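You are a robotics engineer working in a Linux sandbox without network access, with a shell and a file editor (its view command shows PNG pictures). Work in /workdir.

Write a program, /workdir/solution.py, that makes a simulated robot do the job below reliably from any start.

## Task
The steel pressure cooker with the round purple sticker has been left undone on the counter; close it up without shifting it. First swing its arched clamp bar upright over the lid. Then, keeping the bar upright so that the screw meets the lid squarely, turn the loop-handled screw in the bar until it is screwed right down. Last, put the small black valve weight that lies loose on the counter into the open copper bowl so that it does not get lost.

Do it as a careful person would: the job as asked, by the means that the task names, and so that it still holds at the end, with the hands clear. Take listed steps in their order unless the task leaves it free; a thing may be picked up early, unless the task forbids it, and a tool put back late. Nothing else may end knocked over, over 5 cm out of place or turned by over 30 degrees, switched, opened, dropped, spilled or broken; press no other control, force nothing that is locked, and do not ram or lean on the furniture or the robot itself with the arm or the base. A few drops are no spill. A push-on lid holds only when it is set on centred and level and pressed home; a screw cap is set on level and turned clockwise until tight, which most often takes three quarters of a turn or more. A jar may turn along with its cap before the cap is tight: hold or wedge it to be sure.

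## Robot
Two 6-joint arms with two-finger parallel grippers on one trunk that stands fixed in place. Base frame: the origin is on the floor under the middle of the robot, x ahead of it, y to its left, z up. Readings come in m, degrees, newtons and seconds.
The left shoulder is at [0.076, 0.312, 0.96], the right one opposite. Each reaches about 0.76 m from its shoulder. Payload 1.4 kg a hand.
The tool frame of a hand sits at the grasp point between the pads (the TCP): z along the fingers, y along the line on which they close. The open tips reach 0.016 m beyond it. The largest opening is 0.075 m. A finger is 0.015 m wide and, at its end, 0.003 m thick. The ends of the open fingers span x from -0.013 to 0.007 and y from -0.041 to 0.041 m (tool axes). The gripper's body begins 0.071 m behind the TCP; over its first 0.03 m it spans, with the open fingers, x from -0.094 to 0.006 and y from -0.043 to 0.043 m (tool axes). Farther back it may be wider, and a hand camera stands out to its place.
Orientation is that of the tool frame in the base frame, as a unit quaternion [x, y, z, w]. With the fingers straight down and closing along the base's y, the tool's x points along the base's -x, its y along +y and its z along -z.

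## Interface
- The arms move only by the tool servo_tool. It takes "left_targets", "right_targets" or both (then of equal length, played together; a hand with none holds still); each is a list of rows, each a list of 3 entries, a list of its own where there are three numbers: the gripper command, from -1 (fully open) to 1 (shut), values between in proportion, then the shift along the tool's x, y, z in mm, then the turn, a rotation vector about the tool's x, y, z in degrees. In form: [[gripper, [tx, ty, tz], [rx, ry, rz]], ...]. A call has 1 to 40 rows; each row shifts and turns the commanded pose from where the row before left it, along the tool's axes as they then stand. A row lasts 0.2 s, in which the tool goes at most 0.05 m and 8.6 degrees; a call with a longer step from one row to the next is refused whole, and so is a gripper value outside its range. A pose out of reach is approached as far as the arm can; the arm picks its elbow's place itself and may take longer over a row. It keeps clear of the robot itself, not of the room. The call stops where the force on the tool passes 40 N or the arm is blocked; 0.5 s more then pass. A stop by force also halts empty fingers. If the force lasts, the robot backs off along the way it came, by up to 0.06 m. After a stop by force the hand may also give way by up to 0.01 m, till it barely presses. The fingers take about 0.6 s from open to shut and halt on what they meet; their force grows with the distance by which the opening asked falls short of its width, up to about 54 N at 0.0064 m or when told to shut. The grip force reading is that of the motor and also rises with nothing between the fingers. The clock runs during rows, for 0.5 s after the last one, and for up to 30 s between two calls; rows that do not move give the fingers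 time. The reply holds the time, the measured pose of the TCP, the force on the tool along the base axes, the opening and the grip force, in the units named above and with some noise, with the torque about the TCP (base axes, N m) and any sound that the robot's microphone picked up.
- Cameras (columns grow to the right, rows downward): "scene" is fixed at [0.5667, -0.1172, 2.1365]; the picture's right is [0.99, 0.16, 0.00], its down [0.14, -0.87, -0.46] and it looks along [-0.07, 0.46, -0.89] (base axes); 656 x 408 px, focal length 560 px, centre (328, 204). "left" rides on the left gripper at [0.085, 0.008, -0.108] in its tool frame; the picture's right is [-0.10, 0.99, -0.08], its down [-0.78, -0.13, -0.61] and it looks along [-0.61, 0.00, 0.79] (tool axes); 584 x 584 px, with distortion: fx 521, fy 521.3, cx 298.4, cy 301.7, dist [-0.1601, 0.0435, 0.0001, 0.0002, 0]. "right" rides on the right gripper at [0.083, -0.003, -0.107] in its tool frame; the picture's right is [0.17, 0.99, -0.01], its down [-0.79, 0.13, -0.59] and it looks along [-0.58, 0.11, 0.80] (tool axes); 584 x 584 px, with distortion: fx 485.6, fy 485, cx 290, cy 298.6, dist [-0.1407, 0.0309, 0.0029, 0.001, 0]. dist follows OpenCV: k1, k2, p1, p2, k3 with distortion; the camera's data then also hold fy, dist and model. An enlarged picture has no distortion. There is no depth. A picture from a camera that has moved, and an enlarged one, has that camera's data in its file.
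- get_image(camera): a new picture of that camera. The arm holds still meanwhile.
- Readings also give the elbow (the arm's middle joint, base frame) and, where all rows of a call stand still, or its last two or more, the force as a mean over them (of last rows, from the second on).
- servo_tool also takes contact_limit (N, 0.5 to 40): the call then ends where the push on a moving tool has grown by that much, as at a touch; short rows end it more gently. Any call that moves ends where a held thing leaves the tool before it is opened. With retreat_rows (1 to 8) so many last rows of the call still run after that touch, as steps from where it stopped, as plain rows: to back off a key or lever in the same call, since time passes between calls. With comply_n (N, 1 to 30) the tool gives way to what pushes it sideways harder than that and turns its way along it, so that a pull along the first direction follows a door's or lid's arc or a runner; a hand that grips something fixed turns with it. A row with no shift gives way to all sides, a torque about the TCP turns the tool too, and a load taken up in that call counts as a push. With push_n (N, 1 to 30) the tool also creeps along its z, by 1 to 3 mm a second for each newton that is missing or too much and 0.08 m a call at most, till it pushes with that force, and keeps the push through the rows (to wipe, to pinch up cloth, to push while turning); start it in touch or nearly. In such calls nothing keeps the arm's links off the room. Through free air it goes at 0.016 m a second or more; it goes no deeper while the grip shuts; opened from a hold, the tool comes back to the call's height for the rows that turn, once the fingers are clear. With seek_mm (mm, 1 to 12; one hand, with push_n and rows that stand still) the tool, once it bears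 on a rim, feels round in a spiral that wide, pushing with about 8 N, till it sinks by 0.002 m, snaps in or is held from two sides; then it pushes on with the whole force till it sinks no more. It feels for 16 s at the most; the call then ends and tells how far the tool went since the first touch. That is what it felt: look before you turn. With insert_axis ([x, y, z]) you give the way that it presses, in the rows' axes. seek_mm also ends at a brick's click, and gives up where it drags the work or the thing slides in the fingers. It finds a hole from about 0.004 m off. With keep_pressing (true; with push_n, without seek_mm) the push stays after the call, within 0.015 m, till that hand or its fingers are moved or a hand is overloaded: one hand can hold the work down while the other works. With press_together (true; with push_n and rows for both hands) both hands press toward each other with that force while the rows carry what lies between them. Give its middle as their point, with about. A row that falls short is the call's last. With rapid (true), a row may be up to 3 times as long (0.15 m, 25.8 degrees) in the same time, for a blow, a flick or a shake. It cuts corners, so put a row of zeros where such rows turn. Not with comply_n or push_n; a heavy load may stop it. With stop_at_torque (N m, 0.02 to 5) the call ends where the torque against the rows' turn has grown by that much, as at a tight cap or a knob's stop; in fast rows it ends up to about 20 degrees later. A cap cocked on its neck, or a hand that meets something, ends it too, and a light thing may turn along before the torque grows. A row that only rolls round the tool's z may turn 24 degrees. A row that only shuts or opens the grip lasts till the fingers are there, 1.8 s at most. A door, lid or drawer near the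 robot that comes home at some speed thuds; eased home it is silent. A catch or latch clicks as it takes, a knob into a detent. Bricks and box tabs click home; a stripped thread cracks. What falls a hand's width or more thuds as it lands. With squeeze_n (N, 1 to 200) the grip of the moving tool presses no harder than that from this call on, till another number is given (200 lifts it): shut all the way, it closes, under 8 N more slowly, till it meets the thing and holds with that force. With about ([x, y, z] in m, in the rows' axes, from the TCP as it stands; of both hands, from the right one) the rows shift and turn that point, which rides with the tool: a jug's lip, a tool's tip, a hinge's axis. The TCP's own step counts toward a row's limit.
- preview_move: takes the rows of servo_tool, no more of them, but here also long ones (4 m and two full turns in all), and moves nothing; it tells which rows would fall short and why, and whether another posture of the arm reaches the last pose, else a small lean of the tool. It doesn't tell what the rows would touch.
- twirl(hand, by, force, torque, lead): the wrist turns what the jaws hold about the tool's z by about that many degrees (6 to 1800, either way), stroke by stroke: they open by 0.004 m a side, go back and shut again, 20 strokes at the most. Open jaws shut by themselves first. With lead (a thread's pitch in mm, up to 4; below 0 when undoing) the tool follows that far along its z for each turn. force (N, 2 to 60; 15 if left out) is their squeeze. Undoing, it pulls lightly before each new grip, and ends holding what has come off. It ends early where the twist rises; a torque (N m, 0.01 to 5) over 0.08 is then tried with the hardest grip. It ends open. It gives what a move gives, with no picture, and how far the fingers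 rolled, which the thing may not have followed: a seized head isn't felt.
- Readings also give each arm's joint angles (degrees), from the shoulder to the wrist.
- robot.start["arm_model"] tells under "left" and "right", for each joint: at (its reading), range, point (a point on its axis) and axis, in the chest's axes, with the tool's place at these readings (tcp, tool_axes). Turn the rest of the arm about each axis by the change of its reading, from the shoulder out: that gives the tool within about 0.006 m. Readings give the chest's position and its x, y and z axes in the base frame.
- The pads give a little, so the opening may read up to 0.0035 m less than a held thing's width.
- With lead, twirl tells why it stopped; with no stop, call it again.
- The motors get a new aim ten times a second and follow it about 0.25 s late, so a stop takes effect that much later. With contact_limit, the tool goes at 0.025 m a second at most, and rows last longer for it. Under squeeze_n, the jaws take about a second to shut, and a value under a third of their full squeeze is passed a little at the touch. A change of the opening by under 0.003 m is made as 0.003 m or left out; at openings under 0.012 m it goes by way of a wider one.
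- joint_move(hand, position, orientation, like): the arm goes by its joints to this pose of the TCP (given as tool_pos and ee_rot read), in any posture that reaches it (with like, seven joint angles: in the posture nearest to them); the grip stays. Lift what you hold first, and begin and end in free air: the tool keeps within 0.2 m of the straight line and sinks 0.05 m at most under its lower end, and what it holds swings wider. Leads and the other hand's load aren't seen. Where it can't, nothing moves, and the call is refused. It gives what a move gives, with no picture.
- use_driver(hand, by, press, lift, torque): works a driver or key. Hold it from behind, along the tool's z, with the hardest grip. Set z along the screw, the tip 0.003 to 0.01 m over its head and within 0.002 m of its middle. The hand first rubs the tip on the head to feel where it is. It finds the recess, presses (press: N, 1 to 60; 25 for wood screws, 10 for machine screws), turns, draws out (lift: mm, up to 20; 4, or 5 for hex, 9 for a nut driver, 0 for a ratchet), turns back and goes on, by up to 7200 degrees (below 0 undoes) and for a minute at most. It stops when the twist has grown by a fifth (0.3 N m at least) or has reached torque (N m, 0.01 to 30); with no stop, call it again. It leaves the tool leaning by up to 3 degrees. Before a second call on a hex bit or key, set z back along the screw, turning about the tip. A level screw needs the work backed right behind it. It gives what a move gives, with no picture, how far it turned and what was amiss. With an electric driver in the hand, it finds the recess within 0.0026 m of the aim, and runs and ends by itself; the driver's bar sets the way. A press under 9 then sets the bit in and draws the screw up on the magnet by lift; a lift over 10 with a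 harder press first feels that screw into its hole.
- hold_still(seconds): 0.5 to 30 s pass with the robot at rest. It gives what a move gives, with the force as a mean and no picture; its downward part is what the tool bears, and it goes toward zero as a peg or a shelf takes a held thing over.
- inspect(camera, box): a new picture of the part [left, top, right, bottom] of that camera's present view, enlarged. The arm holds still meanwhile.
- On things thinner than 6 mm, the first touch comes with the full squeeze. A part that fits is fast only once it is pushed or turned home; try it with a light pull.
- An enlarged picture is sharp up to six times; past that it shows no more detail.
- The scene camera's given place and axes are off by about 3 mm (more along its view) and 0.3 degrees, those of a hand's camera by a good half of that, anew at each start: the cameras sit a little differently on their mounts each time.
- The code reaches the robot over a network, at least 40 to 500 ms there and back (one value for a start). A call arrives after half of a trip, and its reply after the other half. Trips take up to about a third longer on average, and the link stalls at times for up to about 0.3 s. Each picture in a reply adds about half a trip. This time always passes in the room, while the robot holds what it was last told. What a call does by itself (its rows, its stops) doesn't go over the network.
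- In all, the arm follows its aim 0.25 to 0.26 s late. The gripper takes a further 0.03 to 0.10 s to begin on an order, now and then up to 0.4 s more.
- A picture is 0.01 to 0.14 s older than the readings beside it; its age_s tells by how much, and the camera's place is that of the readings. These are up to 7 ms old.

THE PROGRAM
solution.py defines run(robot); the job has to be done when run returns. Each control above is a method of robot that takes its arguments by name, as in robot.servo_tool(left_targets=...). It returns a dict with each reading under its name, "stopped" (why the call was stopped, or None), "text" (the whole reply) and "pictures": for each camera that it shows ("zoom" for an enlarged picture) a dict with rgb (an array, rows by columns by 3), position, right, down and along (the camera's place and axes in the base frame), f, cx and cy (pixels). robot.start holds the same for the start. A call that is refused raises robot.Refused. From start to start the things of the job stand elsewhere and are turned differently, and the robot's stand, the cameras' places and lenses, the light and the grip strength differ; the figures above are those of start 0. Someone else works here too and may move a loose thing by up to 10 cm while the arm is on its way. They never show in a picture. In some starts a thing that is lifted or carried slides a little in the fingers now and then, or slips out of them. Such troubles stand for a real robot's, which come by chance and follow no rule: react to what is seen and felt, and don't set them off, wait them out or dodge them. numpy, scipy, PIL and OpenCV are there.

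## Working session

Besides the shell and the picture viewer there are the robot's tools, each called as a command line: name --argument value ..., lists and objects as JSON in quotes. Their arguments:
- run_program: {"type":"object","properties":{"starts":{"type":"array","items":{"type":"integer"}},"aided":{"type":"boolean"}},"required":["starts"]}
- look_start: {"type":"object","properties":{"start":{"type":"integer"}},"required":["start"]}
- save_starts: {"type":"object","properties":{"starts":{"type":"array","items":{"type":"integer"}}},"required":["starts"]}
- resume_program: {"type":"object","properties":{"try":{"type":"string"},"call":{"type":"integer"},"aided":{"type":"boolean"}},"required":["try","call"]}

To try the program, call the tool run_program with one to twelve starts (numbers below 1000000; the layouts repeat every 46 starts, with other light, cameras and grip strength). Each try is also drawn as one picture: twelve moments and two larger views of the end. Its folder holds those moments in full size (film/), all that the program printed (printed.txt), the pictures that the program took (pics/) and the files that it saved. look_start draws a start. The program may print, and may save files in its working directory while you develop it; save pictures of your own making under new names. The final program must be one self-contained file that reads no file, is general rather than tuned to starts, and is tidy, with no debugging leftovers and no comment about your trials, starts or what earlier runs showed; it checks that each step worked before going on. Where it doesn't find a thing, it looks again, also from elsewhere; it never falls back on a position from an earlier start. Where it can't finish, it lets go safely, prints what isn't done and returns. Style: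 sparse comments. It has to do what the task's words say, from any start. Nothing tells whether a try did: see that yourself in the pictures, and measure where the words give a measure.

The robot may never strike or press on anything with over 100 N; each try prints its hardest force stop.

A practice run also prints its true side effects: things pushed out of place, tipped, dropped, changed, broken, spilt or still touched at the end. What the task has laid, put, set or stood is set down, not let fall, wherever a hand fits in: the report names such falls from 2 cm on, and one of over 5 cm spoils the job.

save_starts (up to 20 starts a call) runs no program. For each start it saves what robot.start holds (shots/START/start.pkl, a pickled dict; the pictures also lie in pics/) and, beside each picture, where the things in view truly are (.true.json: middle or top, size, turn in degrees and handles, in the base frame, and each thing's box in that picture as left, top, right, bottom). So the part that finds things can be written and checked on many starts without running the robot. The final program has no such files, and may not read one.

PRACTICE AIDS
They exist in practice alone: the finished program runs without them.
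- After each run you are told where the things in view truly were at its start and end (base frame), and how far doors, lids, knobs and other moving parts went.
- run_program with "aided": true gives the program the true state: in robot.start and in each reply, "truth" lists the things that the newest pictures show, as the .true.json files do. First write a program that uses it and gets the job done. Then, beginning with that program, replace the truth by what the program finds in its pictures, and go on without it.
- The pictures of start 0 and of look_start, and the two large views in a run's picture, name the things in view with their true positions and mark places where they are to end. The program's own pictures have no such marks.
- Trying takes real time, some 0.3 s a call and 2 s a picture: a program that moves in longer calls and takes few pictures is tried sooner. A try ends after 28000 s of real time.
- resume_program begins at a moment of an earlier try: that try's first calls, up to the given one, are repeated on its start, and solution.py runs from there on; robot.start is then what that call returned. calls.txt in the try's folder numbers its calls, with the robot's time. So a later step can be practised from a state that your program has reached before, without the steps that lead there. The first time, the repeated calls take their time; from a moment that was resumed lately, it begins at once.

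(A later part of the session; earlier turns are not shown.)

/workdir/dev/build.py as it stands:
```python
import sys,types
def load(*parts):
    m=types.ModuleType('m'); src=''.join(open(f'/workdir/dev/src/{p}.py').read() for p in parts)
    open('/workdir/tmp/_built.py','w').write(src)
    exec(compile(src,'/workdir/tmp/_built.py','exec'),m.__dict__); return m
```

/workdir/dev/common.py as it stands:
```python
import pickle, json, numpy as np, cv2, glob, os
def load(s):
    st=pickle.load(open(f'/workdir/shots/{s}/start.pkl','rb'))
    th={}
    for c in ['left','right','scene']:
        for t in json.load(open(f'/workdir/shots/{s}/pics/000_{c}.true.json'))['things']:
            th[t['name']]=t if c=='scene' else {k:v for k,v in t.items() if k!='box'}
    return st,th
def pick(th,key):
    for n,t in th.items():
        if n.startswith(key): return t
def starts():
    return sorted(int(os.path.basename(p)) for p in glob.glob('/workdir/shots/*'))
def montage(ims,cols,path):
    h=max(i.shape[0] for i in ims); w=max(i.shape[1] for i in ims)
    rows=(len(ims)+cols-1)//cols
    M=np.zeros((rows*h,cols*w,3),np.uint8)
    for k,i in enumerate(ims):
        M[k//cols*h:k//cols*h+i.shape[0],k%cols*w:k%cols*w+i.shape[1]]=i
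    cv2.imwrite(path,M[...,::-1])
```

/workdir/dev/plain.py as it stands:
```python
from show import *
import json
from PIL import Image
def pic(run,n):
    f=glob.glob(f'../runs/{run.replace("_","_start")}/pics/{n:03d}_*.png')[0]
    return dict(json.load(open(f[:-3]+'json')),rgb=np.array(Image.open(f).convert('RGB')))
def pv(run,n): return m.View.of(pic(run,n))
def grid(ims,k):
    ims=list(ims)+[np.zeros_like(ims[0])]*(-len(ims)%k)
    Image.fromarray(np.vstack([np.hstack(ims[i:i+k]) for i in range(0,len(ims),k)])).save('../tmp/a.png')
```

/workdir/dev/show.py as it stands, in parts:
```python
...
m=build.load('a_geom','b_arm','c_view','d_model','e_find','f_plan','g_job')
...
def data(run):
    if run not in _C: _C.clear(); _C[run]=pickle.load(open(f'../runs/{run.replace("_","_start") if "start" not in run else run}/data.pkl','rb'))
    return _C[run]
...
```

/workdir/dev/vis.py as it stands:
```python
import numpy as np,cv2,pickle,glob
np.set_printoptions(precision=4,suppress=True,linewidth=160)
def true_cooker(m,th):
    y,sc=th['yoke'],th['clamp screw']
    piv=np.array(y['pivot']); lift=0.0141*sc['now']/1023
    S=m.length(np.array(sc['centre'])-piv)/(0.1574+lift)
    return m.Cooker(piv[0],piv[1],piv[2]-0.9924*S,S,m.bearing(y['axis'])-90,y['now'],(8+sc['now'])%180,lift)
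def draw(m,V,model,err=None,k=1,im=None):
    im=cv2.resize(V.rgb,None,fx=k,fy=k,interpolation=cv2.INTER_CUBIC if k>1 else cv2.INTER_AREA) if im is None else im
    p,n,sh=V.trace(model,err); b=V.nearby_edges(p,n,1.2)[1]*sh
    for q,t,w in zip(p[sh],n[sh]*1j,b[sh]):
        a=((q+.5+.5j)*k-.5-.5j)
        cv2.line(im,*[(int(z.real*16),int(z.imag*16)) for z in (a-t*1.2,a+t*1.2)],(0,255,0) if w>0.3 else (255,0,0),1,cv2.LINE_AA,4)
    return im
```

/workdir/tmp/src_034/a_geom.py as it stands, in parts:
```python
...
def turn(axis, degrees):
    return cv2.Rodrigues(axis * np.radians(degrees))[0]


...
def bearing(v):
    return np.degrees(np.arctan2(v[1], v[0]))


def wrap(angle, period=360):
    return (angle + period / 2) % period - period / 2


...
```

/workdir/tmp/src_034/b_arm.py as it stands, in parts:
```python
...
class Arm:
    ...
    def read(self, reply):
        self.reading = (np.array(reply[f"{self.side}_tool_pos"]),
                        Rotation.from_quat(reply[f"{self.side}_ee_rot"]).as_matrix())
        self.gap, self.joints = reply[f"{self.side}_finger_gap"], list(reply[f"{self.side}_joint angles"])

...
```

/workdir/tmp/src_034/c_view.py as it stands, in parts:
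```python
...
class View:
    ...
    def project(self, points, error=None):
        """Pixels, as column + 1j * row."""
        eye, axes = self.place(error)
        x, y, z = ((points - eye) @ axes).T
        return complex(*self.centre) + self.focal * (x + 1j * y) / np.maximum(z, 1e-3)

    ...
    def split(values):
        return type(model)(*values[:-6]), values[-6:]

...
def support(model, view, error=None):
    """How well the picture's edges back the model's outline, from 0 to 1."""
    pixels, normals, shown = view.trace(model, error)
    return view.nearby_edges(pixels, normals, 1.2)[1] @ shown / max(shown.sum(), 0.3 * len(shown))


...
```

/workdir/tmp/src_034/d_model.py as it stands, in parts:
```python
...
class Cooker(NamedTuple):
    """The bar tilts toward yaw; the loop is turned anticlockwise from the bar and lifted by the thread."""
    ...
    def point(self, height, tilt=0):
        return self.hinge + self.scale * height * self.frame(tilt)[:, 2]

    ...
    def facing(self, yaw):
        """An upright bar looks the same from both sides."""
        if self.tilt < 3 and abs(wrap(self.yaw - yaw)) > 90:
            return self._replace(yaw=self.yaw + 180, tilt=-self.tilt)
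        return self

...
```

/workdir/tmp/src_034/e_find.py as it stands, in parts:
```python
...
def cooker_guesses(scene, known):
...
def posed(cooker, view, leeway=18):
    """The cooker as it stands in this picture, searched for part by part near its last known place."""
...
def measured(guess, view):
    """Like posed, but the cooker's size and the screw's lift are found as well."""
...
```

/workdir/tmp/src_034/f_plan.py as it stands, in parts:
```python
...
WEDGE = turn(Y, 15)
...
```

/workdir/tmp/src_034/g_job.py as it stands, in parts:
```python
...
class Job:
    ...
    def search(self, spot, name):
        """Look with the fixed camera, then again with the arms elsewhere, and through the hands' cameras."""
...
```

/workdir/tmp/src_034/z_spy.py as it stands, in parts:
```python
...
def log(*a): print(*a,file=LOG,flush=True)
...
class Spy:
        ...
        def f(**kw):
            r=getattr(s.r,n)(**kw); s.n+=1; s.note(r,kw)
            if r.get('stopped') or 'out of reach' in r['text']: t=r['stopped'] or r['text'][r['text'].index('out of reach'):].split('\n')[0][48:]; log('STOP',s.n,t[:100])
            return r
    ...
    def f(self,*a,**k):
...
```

```bash
cd /workdir/dev; cat show.py; cat src/e_find.py | sed -n 1,200p
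```

```text
# show.py run:call[:x] ... draws the saved pictures with the model held at that time
import build,sys
from vis import *
from common import montage
m=build.load('a_geom','b_arm','c_view','d_model','e_find','f_plan','g_job')
def reading(d,k): return np.array(d['reading'][k+'_tool_pos']),m.Rotation.from_quat(d['reading'][k+'_ee_rot']).as_matrix()
def view(d):
    k=d.get('camera') or d['name']; hand=k in m.SIDES
    V=m.View.of(d['cam'])
    if hand:
        V.ride_on(reading(d,k)[0],d['arms'][k][0] if d['arms'] else m.NO_ERROR)
        for part in m.hand_parts((lambda p,R,e:(p+e[:3],m.turn(e[3:],1)@R))(*reading(d,k),d['arms'][k][0]),d['reading'][k+'_finger_gap'])[:3]: V.hide(part)
    else:
        for k,(e,_,g) in (d['arms'] or {}).items():
            p,R=reading(d,k)
            for part in m.hand_parts((p+e[:3],m.turn(e[3:],1)@R),0)[2:]: V.hide(part)
    return V
_C={}
def data(run):
    if run not in _C: _C.clear(); _C[run]=pickle.load(open(f'../runs/{run.replace("_","_start") if "start" not in run else run}/data.pkl','rb'))
    return _C[run]
if __name__=='__main__':
    ims=[]
    for a in sys.argv[1:]:
        run,ns=a.split(':'); D=data(run)
        for n in map(int,ns.split(',')):
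            i=[k for k,d in enumerate(D) if d['n']<=n][-1]; d=D[i]; V=view(d); k=400/V.rgb.shape[0]
            if 'model' in d: im=draw(m,V,getattr(m,d['model'][0])(*d['model'][1]),d['result'],k)
            elif 'after' in d: im=draw(m,V,m.Cooker(*d['after']),None,k)
            elif d['name']=='zoom' and ('watch' in d['tag'] or 'find_cooker' in d['tag']) and D[min(i+1,len(D)-1)]['cooker']: im=draw(m,V,m.Cooker(*D[min(i+1,len(D)-1)]['cooker']),None,k)
            else: im=cv2.resize(V.rgb,None,fx=k,fy=k)
            if d['name']=='zoom': im=im[:,im.shape[1]//2-200:im.shape[1]//2+200].copy()
            if d['name']=='scene': im=cv2.resize(im,(400,250),interpolation=cv2.INTER_AREA)
            cv2.putText(im,'%s:%d'%(run,d['n']),(2,14),0,.5,(255,255,0)); ims.append(im)
    montage(ims,min(4,len(ims)),'../tmp/a.png')
# ---------------------------------------------------------------- finding things

WORKPLACE, WORKPLACE_SIZE = (0.58, 0.1), (0.42, 0.95)
LID_SPREAD = Cooker(0.01, 0.01, 0, 0, 0, 0, 0, 0)
COOKER_SPREAD = Cooker(0.01, 0.01, 0, 0, 4, 4, 10, 0.002)
BOWL_SPREAD = Bowl(0.01, 0.01, 0, 0, 0.02, 0.02)
WEIGHT_SPREAD = Weight(0.005, 0.005, 0, 0, 10)
CLAMP_STATES = (70, 45, 0.013), (70, 135, 0.013), (0, SHUT_ANGLE, 0), (0, 70, 0.007), (0, 130, 0.013)


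def cooker_guesses(scene, known):
    if known:
        yield known
    top = scene.from_above(np.r_[WORKPLACE, 1.04], WORKPLACE_SIZE, 0.002)
    field, lid_height, guesses = top.directions(1), COUNTER_HEIGHT + HINGE_HEIGHT + LID_HEIGHT, []
    circles = [circle for radii in np.arange(24, 38, 0.7).reshape(5, 4) for circle in top.circles(radii, 6)]
    for pixel, radius, _ in circles:
        scale = radius * top.eye[2] / (top.focal * LID_RADIUS + radius * lid_height)
        x, y, _ = top.on_level(pixel, lid_height * scale)
        models = [Cooker(x, y, 0, scale, yaw, *state) for yaw, state in product(range(0, 360, 4), CLAMP_STATES)]
        guesses.append(best_fit(top.likeliest(field, models, 16), Cooker(0.01, 0.01, 0, 0.04, 4, 3, 20, 0), top, 4, 4))
    yield from sorted(guesses, key=lambda model: -support(model, top))[:3]


def posed(cooker, view, leeway=18):
    """The cooker as it stands in this picture, searched for part by part near its last known place."""
    lids = [Lid(*cooker)._replace(x=cooker.x + x, y=cooker.y + y) for x, y in product((-0.008, 0, 0.008), repeat=2)]
    lid, field = best_fit(lids, LID_SPREAD, view, 12, 9), view.directions(2)
    yokes = [Yoke(*lid)._replace(yaw=lid.yaw + more, tilt=tilt)
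             for more in range(-leeway, leeway + 1, 2) for tilt in range(0, 72, 2)]
    yokes = view.likeliest(field, yokes, 8, lambda a, b: abs(a.yaw - b.yaw) + abs(a.tilt - b.tilt) > 7)
    models = [Cooker(*yoke)._replace(loop=yoke.loop + more) for yoke in [lid, *yokes] for more in range(-90, 90, 4)]
    models = [Cooker(*lid), *view.likeliest(field, models[:45], 1),
              *view.likeliest(field, models, 8, lambda a, b: length(np.subtract(a, b)) > 9)]

    def merit(fit):
        return support(fit, view) - 0.003 * (abs(fit.yaw - cooker.yaw) + np.clip(abs(fit.tilt - cooker.tilt), 10, 45))

    return max((refine(model, COOKER_SPREAD, [view])[0] for model in models), key=merit)


def measured(guess, view):
    """Like posed, but the cooker's size and the screw's lift are found as well."""
    spread, growths = COOKER_SPREAD._replace(scale=0.03, lift=0.003), np.arange(-0.03, 0.031, 0.01)
    fits = [best_fit([cooker._replace(scale=cooker.scale + more) for more in growths], spread, view, 12)
            for cooker in (guess, posed(guess, view))]
    cooker = posed(max(fits, key=lambda fit: support(fit, view)), view)
    return best_fit([cooker._replace(lift=lift) for lift in np.arange(0, 0.016, 0.002)], spread, view, 0)


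def seen_twice(cooker, view, close, error, spread):
    """The cooker and the hand's error that best fit both the fixed camera's view and the hand's."""
    def turned(more):
        return cooker._replace(loop=cooker.loop + more)

    field, close_field = view.directions(2), close.directions(2)
    elsewhere = max((turned(more) for more in range(-90, 90, 3) if abs(more) > 15),
                    key=lambda model: view.agreement(field, model) + close.agreement(close_field, model, error))
    fits = [refine(model, COOKER_SPREAD._replace(lift=0), [view, close], error, spread, error)
            for model in (*map(turned, (0, 7, 15, -12)), elsewhere)]
    return max(fits, key=lambda fit: support(fit[0], view) + support(fit[0], close, fit[1]))


def spindle_lift(cooker, view, error):
    """The screw's lift, from the length of dark spindle between the bar and the loop, and how clearly that shows."""
    heights, axis = np.arange(0.11, 0.175, 0.0004), cooker.frame(cooker.tilt)[:, 2]
    aside = unit(np.cross(axis, cooker.middle - view.eye))
    strip = [view.at(view.rgb, view.project(cooker.point(heights[:, None], cooker.tilt) + offset * aside, error))
             for offset in np.linspace(-0.0025, 0.0025, 11)]
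    steps = 5 * gaussian_filter1d(np.log(np.mean(strip, -1) + 15).mean(0), 1.5, order=1)
    options = [(np.sqrt(max(-steps[low], 0) * max(steps[high], 0)) - abs(steps[low + 6:high - 5]).max(),
                heights[high] - heights[low] - BARE_SPINDLE)
               for low in np.flatnonzero(abs(heights - CROWN_HEIGHT) < 0.006) for high in range(low + 34, low + 90)]
    clarity, lift = max(options)
    return lift, np.clip(clarity, 0, 0.5)


def fingertip_shift(fingers, view):
    """The shift to where the fixed camera shows the fingertips, if they are plainly not where they should be."""
    field, tip = view.directions(1.5), fingers.pose[0] + fingers.pose[1] @ TIP
    (near, _), (far, shift) = (view.best_shift(field, fingers, None, reach) for reach in (4, 48))
    if far < max(1.7 * near, (0.44 + 0.0015 * abs(shift)) * view.trace(fingers)[2].sum(), 27):
        return np.zeros(3)
    return view.on_level(view.project(tip) + shift, tip[2]) - tip


def bowl_guesses(scene, cooker):
    level = Bowl(*WORKPLACE, cooker.counter, cooker.scale)
    top = scene.from_above(level.middle, WORKPLACE_SIZE, 0.002)
    guesses = []
    for pixel, _, _ in top.circles(cooker.scale * np.array([28, 29, 30]), 25):
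        x, y, _ = top.on_level(pixel, level.middle[2])
        guesses.append(refine(level._replace(x=x, y=y), BOWL_SPREAD, [top])[0])
    return sorted(guesses, key=lambda bowl: -bowl_likeness(bowl, top))


def bowl_likeness(bowl, view):
    wall = np.vstack([ring(bowl.middle, r * bowl.scale)[0] for r in (0.02, 0.035, 0.05)])
    red, green, _ = np.log(view.at(view.rgb, view.project(wall)) + 10.0).T
    return support(bowl, view) * np.clip(np.median(red - green) / 0.4, 0, 1)


def colours_around(view, middle, radii):
    return np.array([view.at(view.rgb, view.project(ring(middle, radius)[0])) for radius in radii], float)


def hue(colours):
    tones = np.log(colours + 15)
    return tones - tones.mean(-1, keepdims=True)


def warmth(colours):
    return np.maximum(np.float32(colours[..., 0]) - colours[..., 2], 0) + 5


def darkness(weight, view):
    """How much darker than the ground the head's flank is; glare may make its top look bright."""
    light = np.log(colours_around(view, weight.head, weight.scale * np.r_[0.007:0.0115:0.0005, 0.018]).max(-1) + 15)
    return np.median(light[-1]) - np.percentile(light[:-1].min(0), 60)


def blackness(weight, view):
    """From 0 to 1: how plainly a dark, colourless thing lies here, with wood or copper around it."""
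    inside, around = (colours_around(view, weight.middle, weight.scale * np.linspace(first, first + 0.006, 7))
                      for first in (0.002, 0.016))
    cold = 1 - np.percentile(warmth(inside), 70) / np.percentile(warmth(around), 30)
    dark = 1 - (np.percentile(inside[..., 0], 15) + 5) / (np.median(around[..., 0]) + 5)
    return max(cold, 0) * np.clip(2 * dark, 0, 1)


def black_spots(top, level):
    warm = warmth(top.rgb)
    lack = cv2.medianBlur(np.uint8(warm.clip(0, 255)), 31) / cv2.GaussianBlur(warm, (0, 0), 3.5)
    rows, columns = np.nonzero((lack == cv2.dilate(lack, np.ones((11, 11)))) & (lack > 1.25))
    spots = [level.moved_to(top.on_level(pixel, level.middle[2])) for pixel in columns + 1j * rows]
    return [(blackness(spot, top), spot) for spot in spots]


def bowl_floor(bowl, view):
    level = Weight(*bowl[:4])
    return view.from_above(level.middle, (0.08, 0.08), 0.0015), level


def newly_black(top, level, earlier_top, earlier_level):
    """Whether a black thing lies on the bowl's floor that is no mere reflection, which was there earlier too."""
    def earlier(spot):
        return blackness(spot.moved_to(spot.middle - level.middle + earlier_level.middle), earlier_top)

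    return any(length(spot.middle - level.middle) < 0.045 and black - earlier(spot) > 0.18
               for black, spot in black_spots(top, level))


def weight_guesses(view, cooker):
    """Round or black spots of the weight's size with the counter's colour all around, likeliest first."""
    level = Weight(*WORKPLACE, cooker.counter, cooker.scale)
    top = view.from_above(level.head, WORKPLACE_SIZE, 0.0015)
    spots = [(0.7 * black, spot) for black, spot in black_spots(top, level)]
    for pixel, _, roundness in top.circles(cooker.scale * np.array([5.8, 6.5, 7.2]), 150):
        spot = level.moved_to(top.on_level(pixel, level.head[2]))
        spots.append((roundness * (0.5 + np.clip(darkness(spot, top), 0, 0.5)), spot))
    wood = np.median(hue(colours_around(view, cooker.point(-HINGE_HEIGHT), (0.13, 0.15, 0.17))), (0, 1))

    def likeness(score, spot):
        ground = hue(colours_around(top, spot.head, (0.018, 0.024, 0.03)))
        return score * np.exp(-(length(ground - wood) / 0.2)**2).mean()

    kept = []
    for score, spot in sorted(((likeness(score, spot), spot) for score, spot in spots), reverse=True):
        in_reach = min(length(spot.middle - arm_root(side)) for side in SIDES) < 0.8
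        if (score > 0.15 and in_reach and view.at(view.clear, view.project(spot.middle))
                and all(length(spot.middle - other.middle) > 0.015 for other in kept)):
            kept.append(spot)
    return kept


def is_weight(weight, view):
    return support(weight, view) * min(max(darkness(weight, view), blackness(weight, view)), 0.7) > 0.36


def weight_poses(weight):
    return [weight._replace(yaw=yaw, lean=lean) for yaw, lean in [(0, 0), (0, 180), *product(range(0, 360, 20), [80])]]
```

```bash
cd /workdir/dev; cat src/b_arm.py | sed -n 95,300p; grep -n "PUSH_\|STROKE_END" src/*.py | head -20; sed -n '/^def stroke_point/,/^def plan_pick/p' src/f_plan.py
```

```text
        self.read(robot.start)
        self.aim, self.grip = self.reading, -1.0
        self.error, self.sure_error, self.doubt, self.lead = NO_ERROR, NO_ERROR, 1.0, np.zeros(3)

    def read(self, reply):
        self.reading = (np.array(reply[f"{self.side}_tool_pos"]),
                        Rotation.from_quat(reply[f"{self.side}_ee_rot"]).as_matrix())
        self.gap, self.joints = reply[f"{self.side}_finger_gap"], list(reply[f"{self.side}_joint angles"])

    def truly(self, pose):
        return pose[0] + self.error[:3], turn(self.error[3:], 1) @ pose[1]

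    def as_read(self, pose):
        return pose[0] - self.error[:3], turn(self.error[3:], -1) @ pose[1]

    @property
    def pose(self):
        return self.truly(self.reading)

    @property
    def posture(self):
        return solve_arm(self.side, *self.aim)[0]

    @property
    def holding(self):
        return self.grip == 1 and self.gap > 0.003

    def slack(self, pose):
        """The reach that is left over in this pose, and the least angle that a joint has to the end of its range."""
        joints, left_over = solve_arm(self.side, *self.as_read(pose))
        return left_over, np.minimum(joints - JOINT_LOW, JOINT_HIGH - joints).min()

    def reaches(self, poses, spare, margin):
        return all(left_over >= spare and angle >= margin for left_over, angle in map(self.slack, poses))

    def strain(self, pose):
        left_over, angle = self.slack(pose)
        return shortfall(left_over, 0.025, 0.012) + shortfall(left_over, 0.005, 0.002) + shortfall(angle, 10, 2)

    def anchor(self):
        """Rows are steps from an aim that the robot doesn't tell; a move by the joints sets that aim."""
        pos, axes = self.aim
        with suppress(self.robot.Refused):
            self.read(self.robot.joint_move(hand=self.side, position=pos.tolist(), like=self.joints,
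                                            orientation=Rotation.from_matrix(axes).as_quat().tolist()))

    def send(self, rows, **options):
        """Tells whether the rows were run to their end."""
        reply = self.robot.servo_tool(**{f"{self.side}_targets": rows}, **options)
        self.read(reply)
        if not reply["stopped"] and "out of reach" not in reply["text"]:
            return True
        self.aim = self.reading
        if reply["stopped"]:
            self.lead = np.zeros(3)
            raise Failed(reply["stopped"])
        return False

    def follow(self, poses, step=0.035):
        goals = [(pos + self.lead, axes) for pos, axes in map(self.as_read, poses)]
        while goals:
            aims = [self.aim]
            for goal in goals:
                for pose in between(aims[-1], goal, step, 7):
                    aims += between(aims[-1], nearest_pose(self.side, *pose), 0.045, 8)
            rows = [[self.grip, ((end[0] - start[0]) @ start[1] * 1000).tolist(),
                     Rotation.from_matrix(start[1].T @ end[1]).as_rotvec(degrees=True).tolist()]
                    for start, end in zip(aims, aims[1:])]
            self.aim = aims[-1]
            if all(self.send(rows[first:first + 40]) for first in range(0, len(rows), 40)):
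                return
            del goals[:1 + np.argmin([length(pos - self.reading[0]) for pos, _ in goals])]

    def take(self, *postures):
        self.lead, self.doubt = np.zeros(3), 1.0
        self.follow(map(self.truly, joint_route(self.side, np.array([self.posture, *postures]))))

    def track(self, poses, step=0.006):
        for pose in poses:
            self.follow([pose], step)
            self.lead = np.clip(0.2 * self.lead + 0.8 * (self.aim[0] - self.reading[0]), -0.014, 0.014)

    def settle(self, pose, step=0.008):
        for _ in range(4):
            self.track([pose], step)
            if length(self.pose[0] - pose[0]) < 0.0025:
                break

    def jaws(self, gap, squeeze=200):
        self.grip = float(1 - 2 * gap / MAX_GAP)
        for _ in range(3):
            with suppress(Failed):
                self.send([[self.grip, [0, 0, 0], [0, 0, 0]]] * 2, squeeze_n=squeeze)
                return


src/f_plan.py:4:PUSH_GAP = 0.006
src/f_plan.py:5:PUSH_RADIUS = 0.029
src/f_plan.py:6:STROKE_END = 140
src/f_plan.py:93:    points = [stroke_point(angle, PUSH_RADIUS * cooker.scale) for angle in (STROKE_END, 90, -70)]
src/g_job.py:130:            if arm.gap < 2 * PUSH_GAP:
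src/g_job.py:240:        arm.jaws(PUSH_GAP)
src/g_job.py:255:        radius, path = PUSH_RADIUS * self.cooker.scale, self.cooker
src/g_job.py:268:                last = shut_at + 25 if shut_at < STROKE_END + 30 else STROKE_END
src/g_job.py:289:            clear = stroke_point(min(tip, STROKE_END) - 25, radius + 0.003)
def stroke_point(angle, radius):
    """The fingertip's place (ahead, left) on its clockwise way round the screw; 0 degrees is nearest the robot."""
    if angle < -20:
        return np.array([np.interp(angle, [-60, -20], [-0.015, -0.94 * radius]),
                         radius * (1.3 * np.radians(angle + 20) - 0.34)])
    return radius * heading(180 - angle)[:2]


def push_pose(cooker, axes, point):
    ahead = turn(UP, bearing(axes @ WEDGE[:, 2]))
    return cooker.point(LOOP_HEIGHT + cooker.lift) + ahead[:, :2] @ point - axes @ TIP, axes


def plan_push(arm, cooker):
    """Tool axes whose pushes on the loop press the bar against its stop, with their cost."""
    points = [stroke_point(angle, PUSH_RADIUS * cooker.scale) for angle in (STROKE_END, 90, -70)]
    upright = cooker._replace(tilt=0)

    def axes_for(skew, pitch, roll):
        return attitude(cooker.yaw + 180 - skew, pitch, roll) @ WEDGE.T

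    def cost(skew, pitch, roll):
        poses = [push_pose(cooker, axes_for(skew, pitch, roll), point) for point in points]
        room = min(upright.clearance(pos - cooker.lift * UP + BODY @ axes.T) for pos, axes in poses)
        return (max(arm.strain(pose) for pose in poses) + shortfall(room, 0.02, 0.005)
                + ((skew - 38) / 15)**2 + ((pitch - 8) / 12)**2 + ((roll + 60) / 20)**2)

    value, best = cheapest(cost, range(-30, 51, 20), (-12, 0, 12), (-60, -80))
    return value, axes_for(*best)


HOLD = np.array([0, 0, 0.008])
PICK_GAP, RELEASE_GAP = 0.044, 0.032
HIGHEST_FALL = 0.039
COST_LIMIT = 700


def crowding(cooker, side, pose, gap):
    room = min(cooker.clearance(pose[0] + hand_points(gap)[::2] @ pose[1].T),
               cooker.clearance(arm_points(side, pose)) - 0.035)
    return shortfall(room, 0.028, 0.004) + shortfall(room, 0.008, 0.0005)


def plan_release(arm, bowl, cooker):
    """The pose that holds the weight lowest in the bowl, with its cost."""
    points = np.r_[hand_points(RELEASE_GAP) - HOLD, BALL * 0.009]
    straight = bearing(bowl.middle - arm_root(arm.side))

    def pose_for(yaw, pitch, roll, offset):
        axes, spot = attitude(straight + yaw, pitch, roll), bowl.middle + offset * bowl.scale * heading(straight)
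        return spot - bowl.headroom(spot + points @ axes.T, 0.002) * UP - axes @ HOLD, axes

    def cost(yaw, pitch, roll, offset):
        pos, axes = pose = pose_for(yaw, pitch, roll, offset)
        fall = (pos + axes @ HOLD)[2] - bowl.floor - 0.013
        return (arm.strain(pose) + crowding(cooker, arm.side, pose, RELEASE_GAP)
                + (fall / 0.006)**2 + shortfall(HIGHEST_FALL - fall, 0, 0.0005)
                + (offset / 0.024)**6 + (roll / 10)**2 + (yaw / 40)**2 + ((pitch - 60) / 40)**2)

    value, best = cheapest(cost, (0, -25, 25), range(10, 71, 6), (0, -35, 35), (-0.025, 0))
    return value, pose_for(*best)


def poised(pose, height):
    """Above the pose, with the fingers a little more level so that they reach as far."""
    across = unit(np.cross(pose[1][:, 2], UP))
    return pose[0] + height * UP, turn(across, min(250 * height, 5)) @ pose[1]


def low_pose(axes, spot, point, gap, bowl):
    """The pose that brings a point of the hand as near down to the spot as there is room, and the height left."""
    room = min(bowl.headroom(spot + (finger_points(gap) - point) @ axes.T, 0),
               bowl.headroom(spot + (BODY - point) @ axes.T, 0.007), 0)
    return (spot - room * UP - axes @ point, axes), -room


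def hover(pose, part=1.0):
    return raised(backed_off(pose, 0.065 * part), 0.008 * part)


def plan_pick(arm, weight, bowl, cooker, release):
```

```bash
cd /workdir/dev; cat > t72.py <<'E'
# t72.py run: follow the cooker through the saved zooms of an unaided run
from plain import *
import os
run=sys.argv[1]
d=f'../runs/{run.replace("_","_start")}/pics'
ns=sorted(int(f[:3]) for f in os.listdir(d) if f.endswith('zoom.png'))
sc=pv(run,1)
g=next(m.cooker_guesses(sc,None)); c=m.measured(g,pv(run,2)).facing(180); c0=c
for n in ns:
    V=pv(run,n)
    px=V.project(c.middle)
    if abs(px-(328+204j))>150: continue
    c=m.posed(c,V)
    print(n,'tilt %.0f loop %.0f shift %s yaw %.1f sup %.2f'%(c.tilt,(c.loop-8)%180,np.round((c.hinge-c0.hinge)[:2]*1000),c.yaw-c0.yaw,m.support(c,V)))
E
python3 t72.py 034_1051
```

```text
2 tilt 71 loop 123 shift [-0. -0.] yaw -0.0 sup 0.68
11 tilt 71 loop 124 shift [ 0. -0.] yaw 0.1 sup 0.68
15 tilt 71 loop 124 shift [-0. -0.] yaw 0.0 sup 0.64
19 tilt 71 loop 124 shift [0. 0.] yaw 0.1 sup 0.67
33 tilt 71 loop 123 shift [ 0. -0.] yaw -0.0 sup 0.64
35 tilt 58 loop 127 shift [1. 1.] yaw 0.1 sup 0.52
38 tilt 38 loop 121 shift [0. 1.] yaw -1.0 sup 0.53
40 tilt 22 loop 131 shift [-0.  0.] yaw -2.9 sup 0.45
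43 tilt 7 loop 123 shift [0. 1.] yaw -0.8 sup 0.49
45 tilt 1 loop 129 shift [-1.  0.] yaw -0.5 sup 0.44
53 tilt 1 loop 122 shift [-0.  1.] yaw -0.8 sup 0.51
58 tilt 1 loop 123 shift [-0.  1.] yaw -0.8 sup 0.51
64 tilt 1 loop 123 shift [0. 1.] yaw -0.7 sup 0.51
77 tilt 0 loop 46 shift [ 4. 13.] yaw -15.0 sup 0.55
91 tilt 0 loop 123 shift [ 4. 13.] yaw -14.9 sup 0.55
104 tilt -0 loop 44 shift [ 4. 13.] yaw -14.9 sup 0.56
117 tilt 0 loop 130 shift [ 5. 13.] yaw -14.9 sup 0.56
129 tilt 0 loop 46 shift [ 4. 13.] yaw -15.0 sup 0.56
143 tilt 0 loop 130 shift [ 5. 13.] yaw -15.0 sup 0.53
155 tilt 0 loop 46 shift [ 5. 13.] yaw -15.0 sup 0.58
169 tilt 0 loop 121 shift [ 4. 13.] yaw -15.0 sup 0.50
181 tilt 2 loop 43 shift [ 4. 13.] yaw -15.0 sup 0.54
194 tilt 0 loop 132 shift [ 4. 13.] yaw -15.0 sup 0.51
206 tilt -0 loop 47 shift [ 5. 13.] yaw -15.1 sup 0.57
211 tilt 1 loop 20 shift [ 4. 12.] yaw -15.1 sup 0.48
214 tilt 1 loop 6 shift [ 4. 12.] yaw -15.1 sup 0.47
217 tilt 1 loop 180 shift [ 4. 12.] yaw -15.0 sup 0.50
220 tilt 1 loop 180 shift [ 5. 12.] yaw -15.0 sup 0.51
227 tilt 1 loop 0 shift [ 4. 12.] yaw -15.1 sup 0.59
234 tilt 0 loop 180 shift [ 4. 12.] yaw -15.1 sup 0.57
240 tilt 0 loop 0 shift [ 4. 12.] yaw -15.1 sup 0.57
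253 tilt 0 loop 180 shift [ 4. 13.] yaw -15.1 sup 0.57
292 tilt 0 loop 180 shift [ 4. 13.] yaw -15.1 sup 0.57
298 tilt 0 loop 180 shift [ 4. 13.] yaw -15.1 sup 0.57
310 tilt 0 loop 180 shift [ 4. 13.] yaw -15.1 sup 0.57
316 tilt 0 loop 0 shift [ 4. 13.] yaw -15.1 sup 0.60
```

```bash
cd /workdir/dev; cat > t73.py <<'E'
# t73.py run a b : fingertip path in the stroke frame
from show import *
run,a,b=sys.argv[1],int(sys.argv[2]),int(sys.argv[3])
S=pickle.load(open(f'../runs/{run.replace("_","_start")}/sent.pkl','rb')); D=data(run)
c=m.Cooker(*[d for d in D if 'after' in d and d['n']<=a][-1]['after'])
for s in S:
    if a-3<=s['n']<=b:
        out=[]
        for p,R in (s['aim'],s['reading']):
            e=s['error']; R=m.turn(e[3:],1)@R; tip=p+e[:3]+R@m.TIP
            h=m.bearing(R@m.WEDGE[:,2]); A=m.turn(m.UP,h); q=(tip-c.point(m.LOOP_HEIGHT+c.lift))@A
            out.append('%s r%.0f a%.0f'%(np.round(q*1000),np.hypot(*q[:2])*1000,m.wrap(180-m.bearing(q))))
        print(s['n'],s['tag'].split('/')[-1],*out,'loop_end %.0f'%((h+90-c.yaw-c.loop+58)%180-58))
E
python3 t73.py 035_1051 53 72; echo; python3 t73.py 035_1051 76 94;  python3 show.py 035_1051:52,53,63,64,75,76,86,87
```

```text
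50 turn_screw [-65. -25.  -0.] r70 a-21 [-67. -29.   4.] r73 a-23 loop_end -42
51 turn_screw [-64. -23.  -3.] r68 a-20 [-66. -25.  -0.] r70 a-21 loop_end -42
54 stroke [-63. -45.  -3.] r77 a-36 [-65. -41.  -8.] r77 a-32 loop_end -41
55 stroke [-48. -50.   4.] r69 a-46 [-49. -46.  -1.] r67 a-43 loop_end -41
56 stroke [-14. -51.   5.] r53 a-75 [-16. -48.  -5.] r50 a-72 loop_end -42
57 stroke [-13. -39.   9.] r41 a-72 [-14. -43.  -3.] r45 a-72 loop_end -43
58 stroke [-18. -22.  11.] r28 a-51 [-15. -29.   1.] r32 a-63 loop_end -43
59 stroke [-26.  -8.  10.] r27 a-18 [-25. -13.   3.] r28 a-27 loop_end -43
60 stroke [-28.   0.   8.] r28 a1 [-26.  -6.  13.] r27 a-12 loop_end -42
61 stroke [-29.  10.  -3.] r31 a19 [-26.   2.   9.] r26 a5 loop_end -42
62 stroke [-27.  20. -10.] r34 a37 [-25.  15.  -3.] r29 a30 loop_end -42
65 stroke [-21.  26.  -7.] r34 a51 [-20.  20.  -3.] r29 a46 loop_end -43
66 stroke [-13.  31.  -5.] r33 a66 [-15.  26.  -2.] r31 a60 loop_end -42
67 stroke [-2. 32. -3.] r32 a87 [-8. 30. -2.] r31 a76 loop_end -42
68 stroke [11. 30. -1.] r32 a110 [ 5. 30. -2.] r31 a99 loop_end -41
69 stroke [20. 24. -0.] r32 a130 [15. 30. -5.] r34 a116 loop_end -41
70 stroke [27. 13.  4.] r30 a155 [23. 22. -6.] r31 a136 loop_end -40
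71 stroke [13. 28.  0.] r31 a115 [16. 27. -3.] r31 a121 loop_end -42
72 stroke [-67.  29.   3.] r73 a24 [-64.  28.   7.] r70 a24 loop_end -41

73 turn_screw [-68. -25.  -1.] r72 a-20 [-64. -20.  -8.] r67 a-18 loop_end -26
74 turn_screw [-68. -29.   6.] r74 a-23 [-65. -25.  -0.] r69 a-21 loop_end -26
77 stroke [-68. -42.   6.] r80 a-31 [-65. -37.  -1.] r75 a-30 loop_end -26
78 stroke [-53. -42.   6.] r67 a-38 [-53. -39.  -0.] r66 a-36 loop_end -26
79 stroke [-15. -41.   6.] r44 a-70 [-15. -39.  -5.] r41 a-69 loop_end -26
80 stroke [-19. -29.  10.] r35 a-57 [-17. -32.  15.] r37 a-62 loop_end -26
81 stroke [-26. -13.  -2.] r28 a-26 [-21. -19.   9.] r29 a-42 loop_end -27
82 stroke [-31.   1.  -9.] r31 a1 [-28.  -3.  -4.] r28 a-7 loop_end -26
83 stroke [-31.   8.  -5.] r32 a14 [-28.   3.  -3.] r28 a6 loop_end -27
84 stroke [-29.  17.  -2.] r33 a30 [-27.  12.   1.] r29 a24 loop_end -27
85 stroke [-23.  24.  -4.] r33 a47 [-24.  19.   2.] r31 a39 loop_end -27
88 stroke [-12.  29.  -5.] r32 a67 [-17.  28.   1.] r33 a59 loop_end -26
89 stroke [ 0. 29. -6.] r29 a90 [-7. 30.  1.] r31 a78 loop_end -25
90 stroke [12. 27. -6.] r30 a114 [ 5. 30. -0.] r30 a99 loop_end -25
91 stroke [22. 22. -6.] r31 a134 [17. 26. -5.] r31 a123 loop_end -26
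92 stroke [27. 14. -2.] r30 a152 [22. 22. -6.] r31 a135 loop_end -25
93 stroke [13. 28.  0.] r31 a115 [17. 26. -5.] r31 a123 loop_end -27
94 stroke [-68.  30.   4.] r74 a24 [-65.  29.   8.] r71 a24 loop_end -26
```

View /workdir/tmp/a.png

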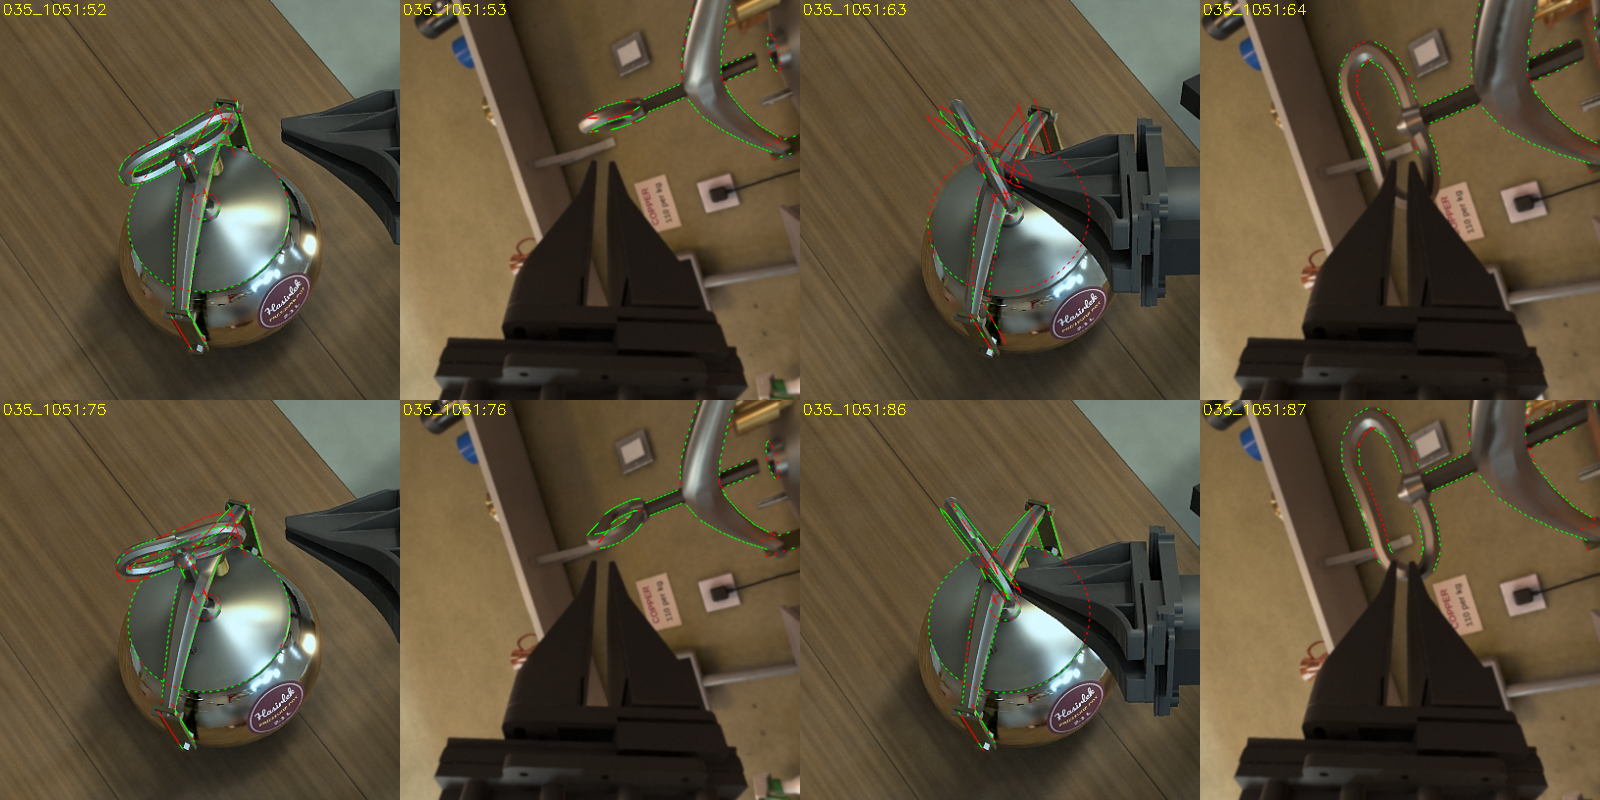

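```bash
cd /workdir/dev; cat > t74.py <<'E'
import re,glob,pickle,numpy as np
from show import m
for p in sorted(glob.glob('../runs/02[2-6]_*/log.txt')+glob.glob('../runs/035_*/log.txt')):
    L=open(p).read().split('\n'); idx=[i for i,l in enumerate(L) if l.split()[:1]==['stroke']]
    if len(idx)<3: continue
    S=pickle.load(open(p[:-7]+'sent.pkl','rb')); s=[s for s in S if s['tag'].endswith('stroke')][0]
    A=m.turn(m.UP,m.bearing(s['reading'][1]@m.WEDGE[:,2]))
    t=max(i for i,l in enumerate(L[:idx[0]]) if l.split()[:1]==['travel'])
    W=[(len(l)-len(l.lstrip()),np.array(eval(re.search(r'err (\[.*?\])',l)[1]))@A,re.search(r'true (\S*)',l)[1]) for l in L[t:idx[-1]+3] if l.split()[:1]==['watch'] and 'err' in l]
    mid=np.median([w[1] for w in W if w[0]==3],0); out=[w for w in W if w[0]==2]
    sh=[w[2].split('/')[2] if '/' in w[2] else '?' for w in out]
    print(p.split('/')[-2],'depth',[int(round((w[1]-mid)[0])) for w in out[:5]],'side',[int(round((w[1]-mid)[1])) for w in out[:5]],'pot',sh[1],sh[2],sh[-2],sh[-1],re.search(r'skew \S+',L[idx[0]])[0])
E
python3 t74.py
```

```text
022_start29 depth [-3, -7, -4, -4, -5] side [5, 4, 4, 4, 3] pot 9mm 9mm 10mm 10mm skew 5
022_start30 depth [1, 0, 1, 3, 3] side [5, 4, 5, 6, 6] pot 5mm 5mm 5mm 7mm skew 52
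022_start31 depth [-2, -2, -2, -1, -1] side [3, 3, 4, 4, 4] pot 2mm 3mm 3mm 3mm skew 37
022_start48 depth [1, 0, 0, 1, -1] side [4, 3, 3, 4, 2] pot 2mm 2mm 2mm 2mm skew 38
022_start65 depth [-1, -1, 0, -1, -1] side [6, 3, 4, 4, 4] pot 1mm 1mm 1mm 6mm skew 30
022_start66 depth [-1, -1, -3, -1, -1] side [3, 2, 2, 2, 1] pot 4mm 4mm 4mm 4mm skew 38
022_start68 depth [0, -2, -1, -2, -1] side [-1, 0, 1, 0, 1] pot 1mm 1mm 1mm 2mm skew 27
022_start77 depth [4, -1, 0, 1, 1] side [4, 3, 3, 3, 2] pot 2mm 2mm 2mm 2mm skew 39
022_start83 depth [-2, 1, 0, 0, 0] side [3, 1, 3, 4, 3] pot 0mm 0mm 0mm 6mm skew 30
022_start97 depth [-1, 0, -2, -1, -1] side [5, 2, 5, 4, 4] pot 2mm 2mm 3mm 3mm skew 38
025_start49 depth [-2, -2, -2, -5, -2] side [1, 1, 3, 1, 1] pot 1mm 1mm 1mm 1mm skew 37
025_start52 depth [-1, 0, -2, -3, -1] side [4, 3, 4, 3, 4] pot 1mm 1mm 1mm 1mm skew 38
025_start54 depth [2, 2, 3, 3, 3] side [7, 0, 3, 3, 3] pot 1mm 1mm 2mm 2mm skew 38
025_start56 depth [-5, -2, -3, -2, -2] side [2, 2, 3, 2, 3] pot 0mm 0mm 0mm 1mm skew 16
025_start57 depth [2, 0, 1, 2, 0] side [1, 1, 2, 2, 1] pot 1mm 1mm 1mm 1mm skew 38
025_start58 depth [-2, -2, -3, -3, -3] side [2, 1, 3, 4, 4] pot 2mm 2mm 1mm 1mm skew 37
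025_start59 depth [2, 2, 1, 1, 3] side [1, 3, 1, 1, 1] pot 1mm 1mm 1mm 1mm skew 1
025_start62 depth [0, -2, -1, 0, -1] side [1, 2, 1, 2, 2] pot 1mm 1mm 1mm 1mm skew 35
025_start63 depth [-3, -2, -2, 2, -3] side [7, 5, 4, 10, 4] pot 2mm 2mm 2mm 2mm skew 24
025_start64 depth [2, 0, 1, 0, 1] side [5, 2, 3, 3, 3] pot 2mm 2mm 2mm 2mm skew 38
025_start67 depth [-2, -2, -2, -1, -3] side [6, 6, 4, 3, 4] pot 5mm 5mm 6mm 9mm skew 31
025_start69 depth [-2, -2, -2, -2, -2] side [0, 1, 4, 4, 4] pot 3mm 3mm 3mm 3mm skew 14
026_start62 depth [0, -2, -2, -1, -1] side [1, 3, 3, 1, 2] pot 1mm 1mm 1mm 3mm skew 35
026_start67 depth [-1, -2, -2, -2, -1] side [8, 6, 5, 5, 5] pot 3mm 3mm 3mm 3mm skew 31
026_start70 depth [-5, -3, -1, -1, -1] side [-4, -4, 2, 2, 2] pot 2mm 2mm 2mm 2mm skew 12
026_start71 depth [-1, -1, -2, -2, 0] side [6, 4, 4, 4, 8] pot 5mm 5mm 5mm 5mm skew 38
026_start72 depth [0, 0, 0, 0, -1] side [4, 1, 2, 2, 1] pot 7mm 7mm 7mm 9mm skew 38
026_start73 depth [3, 3, 3, 0, -1] side [4, 5, 5, 2, 0] pot 3mm 3mm 3mm 7mm skew 30
026_start75 depth [-6, -7, -7, -5, -6] side [0, 1, 2, 2, 1] pot 4mm 4mm 4mm 5mm skew 4
026_start76 depth [6, 0, 1, 1, 1] side [6, 2, 4, 3, 3] pot 4mm 4mm 4mm 5mm skew 47
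026_start78 depth [-2, 0, -2, -2, -3] side [-2, -1, 3, 3, 3] pot 2mm 2mm 2mm 3mm skew -7
026_start91 depth [-3, -1, -2, -2, -4] side [4, 2, 5, 4, 2] pot 3mm 3mm 4mm 4mm skew 29
035_start1051 depth [-2, -4, 3, 3, 3] side [-5, -2, -1, -1, -1] pot 1mm 5mm 5mm 5mm skew -6
035_start1055 depth [-3, -2, 0, 0, 5] side [6, 3, 2, 2, 7] pot 2mm 2mm 2mm 11mm skew 38
```

```bash
cd /workdir/dev; cat > t75.py <<'E'
import re,glob,pickle,numpy as np
from show import m
for p in sorted(glob.glob('../runs/02[2-6]_*/log.txt')+glob.glob('../runs/035_*/log.txt')):
    L=open(p).read().split('\n')
    try: D={d['n']:m.Cooker(*d['after']).unscrewed for d in pickle.load(open(p[:-7]+'data.pkl','rb')) if 'after' in d}
    except Exception: D={}
    o=[]
    for l in L:
        k=re.search(r'watch (\d+) seen \S+?/(\S+)\(lift\S+ true (\S+) err',l)
        if k and '/' in k[3] and int(k[3].split('/')[1])<20:
            t=k[3].split('/'); o.append('%s%.1f(%s,%s)'%('' if l.startswith('   w') else '| ',D.get(int(k[1]),float(k[2])),t[1].replace('-0','0'),t[2]))
    if o: print(p.split('/')[-2],*o)
E
python3 t75.py
```

```text
022_start29 0.1(0,10mm) 0.3(0,10mm) | 1.0(0,10mm)
022_start30 8.1(9,5mm) 3.5(4,5mm) -0.4(0,5mm) 359.8(0,5mm) 539.8(0,5mm) 539.9(0,5mm) 540.1(0,7mm) | -0.0(0,7mm)
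022_start31 7.2(17,3mm) 2.7(4,3mm) -0.3(0,3mm) | -0.4(0,3mm)
022_start48 16.0(16,2mm) -1.3(0,2mm) -1.3(0,2mm) | -1.2(0,2mm)
022_start65 18.4(19,1mm) 5.4(6,1mm) 1.1(0,2mm) 0.6(0,6mm) | 0.7(0,6mm)
022_start66 11.2(11,4mm) 3.8(4,4mm) 0.6(1,4mm) 0.0(0,4mm) | 0.1(0,4mm)
022_start68 13.1(13,1mm) -0.2(0,1mm) 0.2(0,2mm) | 0.3(0,2mm)
022_start77 11.8(12,2mm) 0.8(1,2mm) 0.1(0,2mm) | -0.0(0,2mm)
022_start83 14.4(14,0mm) 6.0(5,0mm) 0.7(0,3mm) 0.6(0,6mm) | 0.8(0,6mm)
022_start97 17.3(17,3mm) 5.3(5,3mm) 1.4(0,3mm) -0.0(0,3mm) | -0.3(0,3mm)
025_start49 15.3(16,1mm) -0.4(0,1mm) -0.7(0,1mm) | -0.6(0,1mm)
025_start52 16.7(18,1mm) 2.0(2,1mm) -0.3(0,1mm) | 0.0(0,1mm)
025_start54 10.7(11,2mm) -0.2(0,2mm) 0.1(0,2mm) | 1.0(0,2mm)
025_start56 13.5(13,0mm) 0.5(1,0mm) -0.5(0,1mm) | -0.3(0,1mm)
025_start57 12.9(13,1mm) 4.5(4,1mm) 0.8(0,1mm) 0.7(0,1mm) | 0.3(0,1mm)
025_start58 7.3(9,1mm) 0.8(1,1mm) -0.4(0,1mm) | -0.2(0,1mm)
025_start59 17.0(17,1mm) 6.9(7,1mm) 2.5(2,1mm) 1.0(0,1mm) | 3.9(4,1mm)
025_start62 16.6(15,1mm) 2.1(2,1mm) 0.5(0,1mm) | 0.3(0,1mm)
025_start63 11.3(12,2mm) 0.4(0,2mm) -0.3(0,2mm) | 0.6(0,2mm)
025_start64 8.7(9,2mm) 1.2(2,2mm) -0.4(0,2mm) | -0.2(0,2mm)
025_start67 -0.0(0,6mm) -0.2(0,7mm) 0.9(0,9mm) | 1.2(0,9mm)
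025_start69 3.3(4,3mm) 2.4(2,3mm) -0.2(0,3mm) | 0.1(0,3mm)
026_start62 14.9(14,1mm) 4.1(4,1mm) 0.6(0,1mm) 0.3(0,3mm) | -0.1(0,3mm)
026_start67 -0.0(0,3mm) 1.0(0,3mm) | 0.1(0,3mm)
026_start70 18.0(18,2mm) 0.7(1,2mm) -0.0(0,2mm) | 0.1(0,2mm)
026_start71 6.8(7,5mm) 2.6(4,5mm) -0.3(0,5mm) | -1.1(0,5mm)
026_start72 -0.4(0,7mm) -0.8(0,9mm) | 0.1(0,9mm)
026_start73 4.2(4,3mm) 0.4(0,3mm) 0.1(0,7mm) | 0.2(0,7mm)
026_start75 5.9(6,4mm) 1.0(0,4mm) 0.6(0,4mm) | 0.5(0,5mm)
026_start76 5.7(6,4mm) 364.2(4,4mm) 363.4(4,4mm) 363.3(4,4mm) 359.9(0,4mm) 360.5(0,4mm) | -0.5(0,5mm)
026_start78 15.6(16,1mm) 6.2(6,1mm) 2.4(2,1mm) 1.4(0,3mm) | 1.6(0,3mm)
026_start91 12.8(14,4mm) 1.1(0,4mm) -0.6(0,4mm) | -0.1(0,4mm)
035_start1051 8.1(8,5mm) 0.2(0,5mm) -0.1(0,5mm) | 0.2(0,5mm)
035_start1055 3.4(4,2mm) -1.5(0,2mm) -1.1(0,11mm) | -0.6(0,11mm)
```

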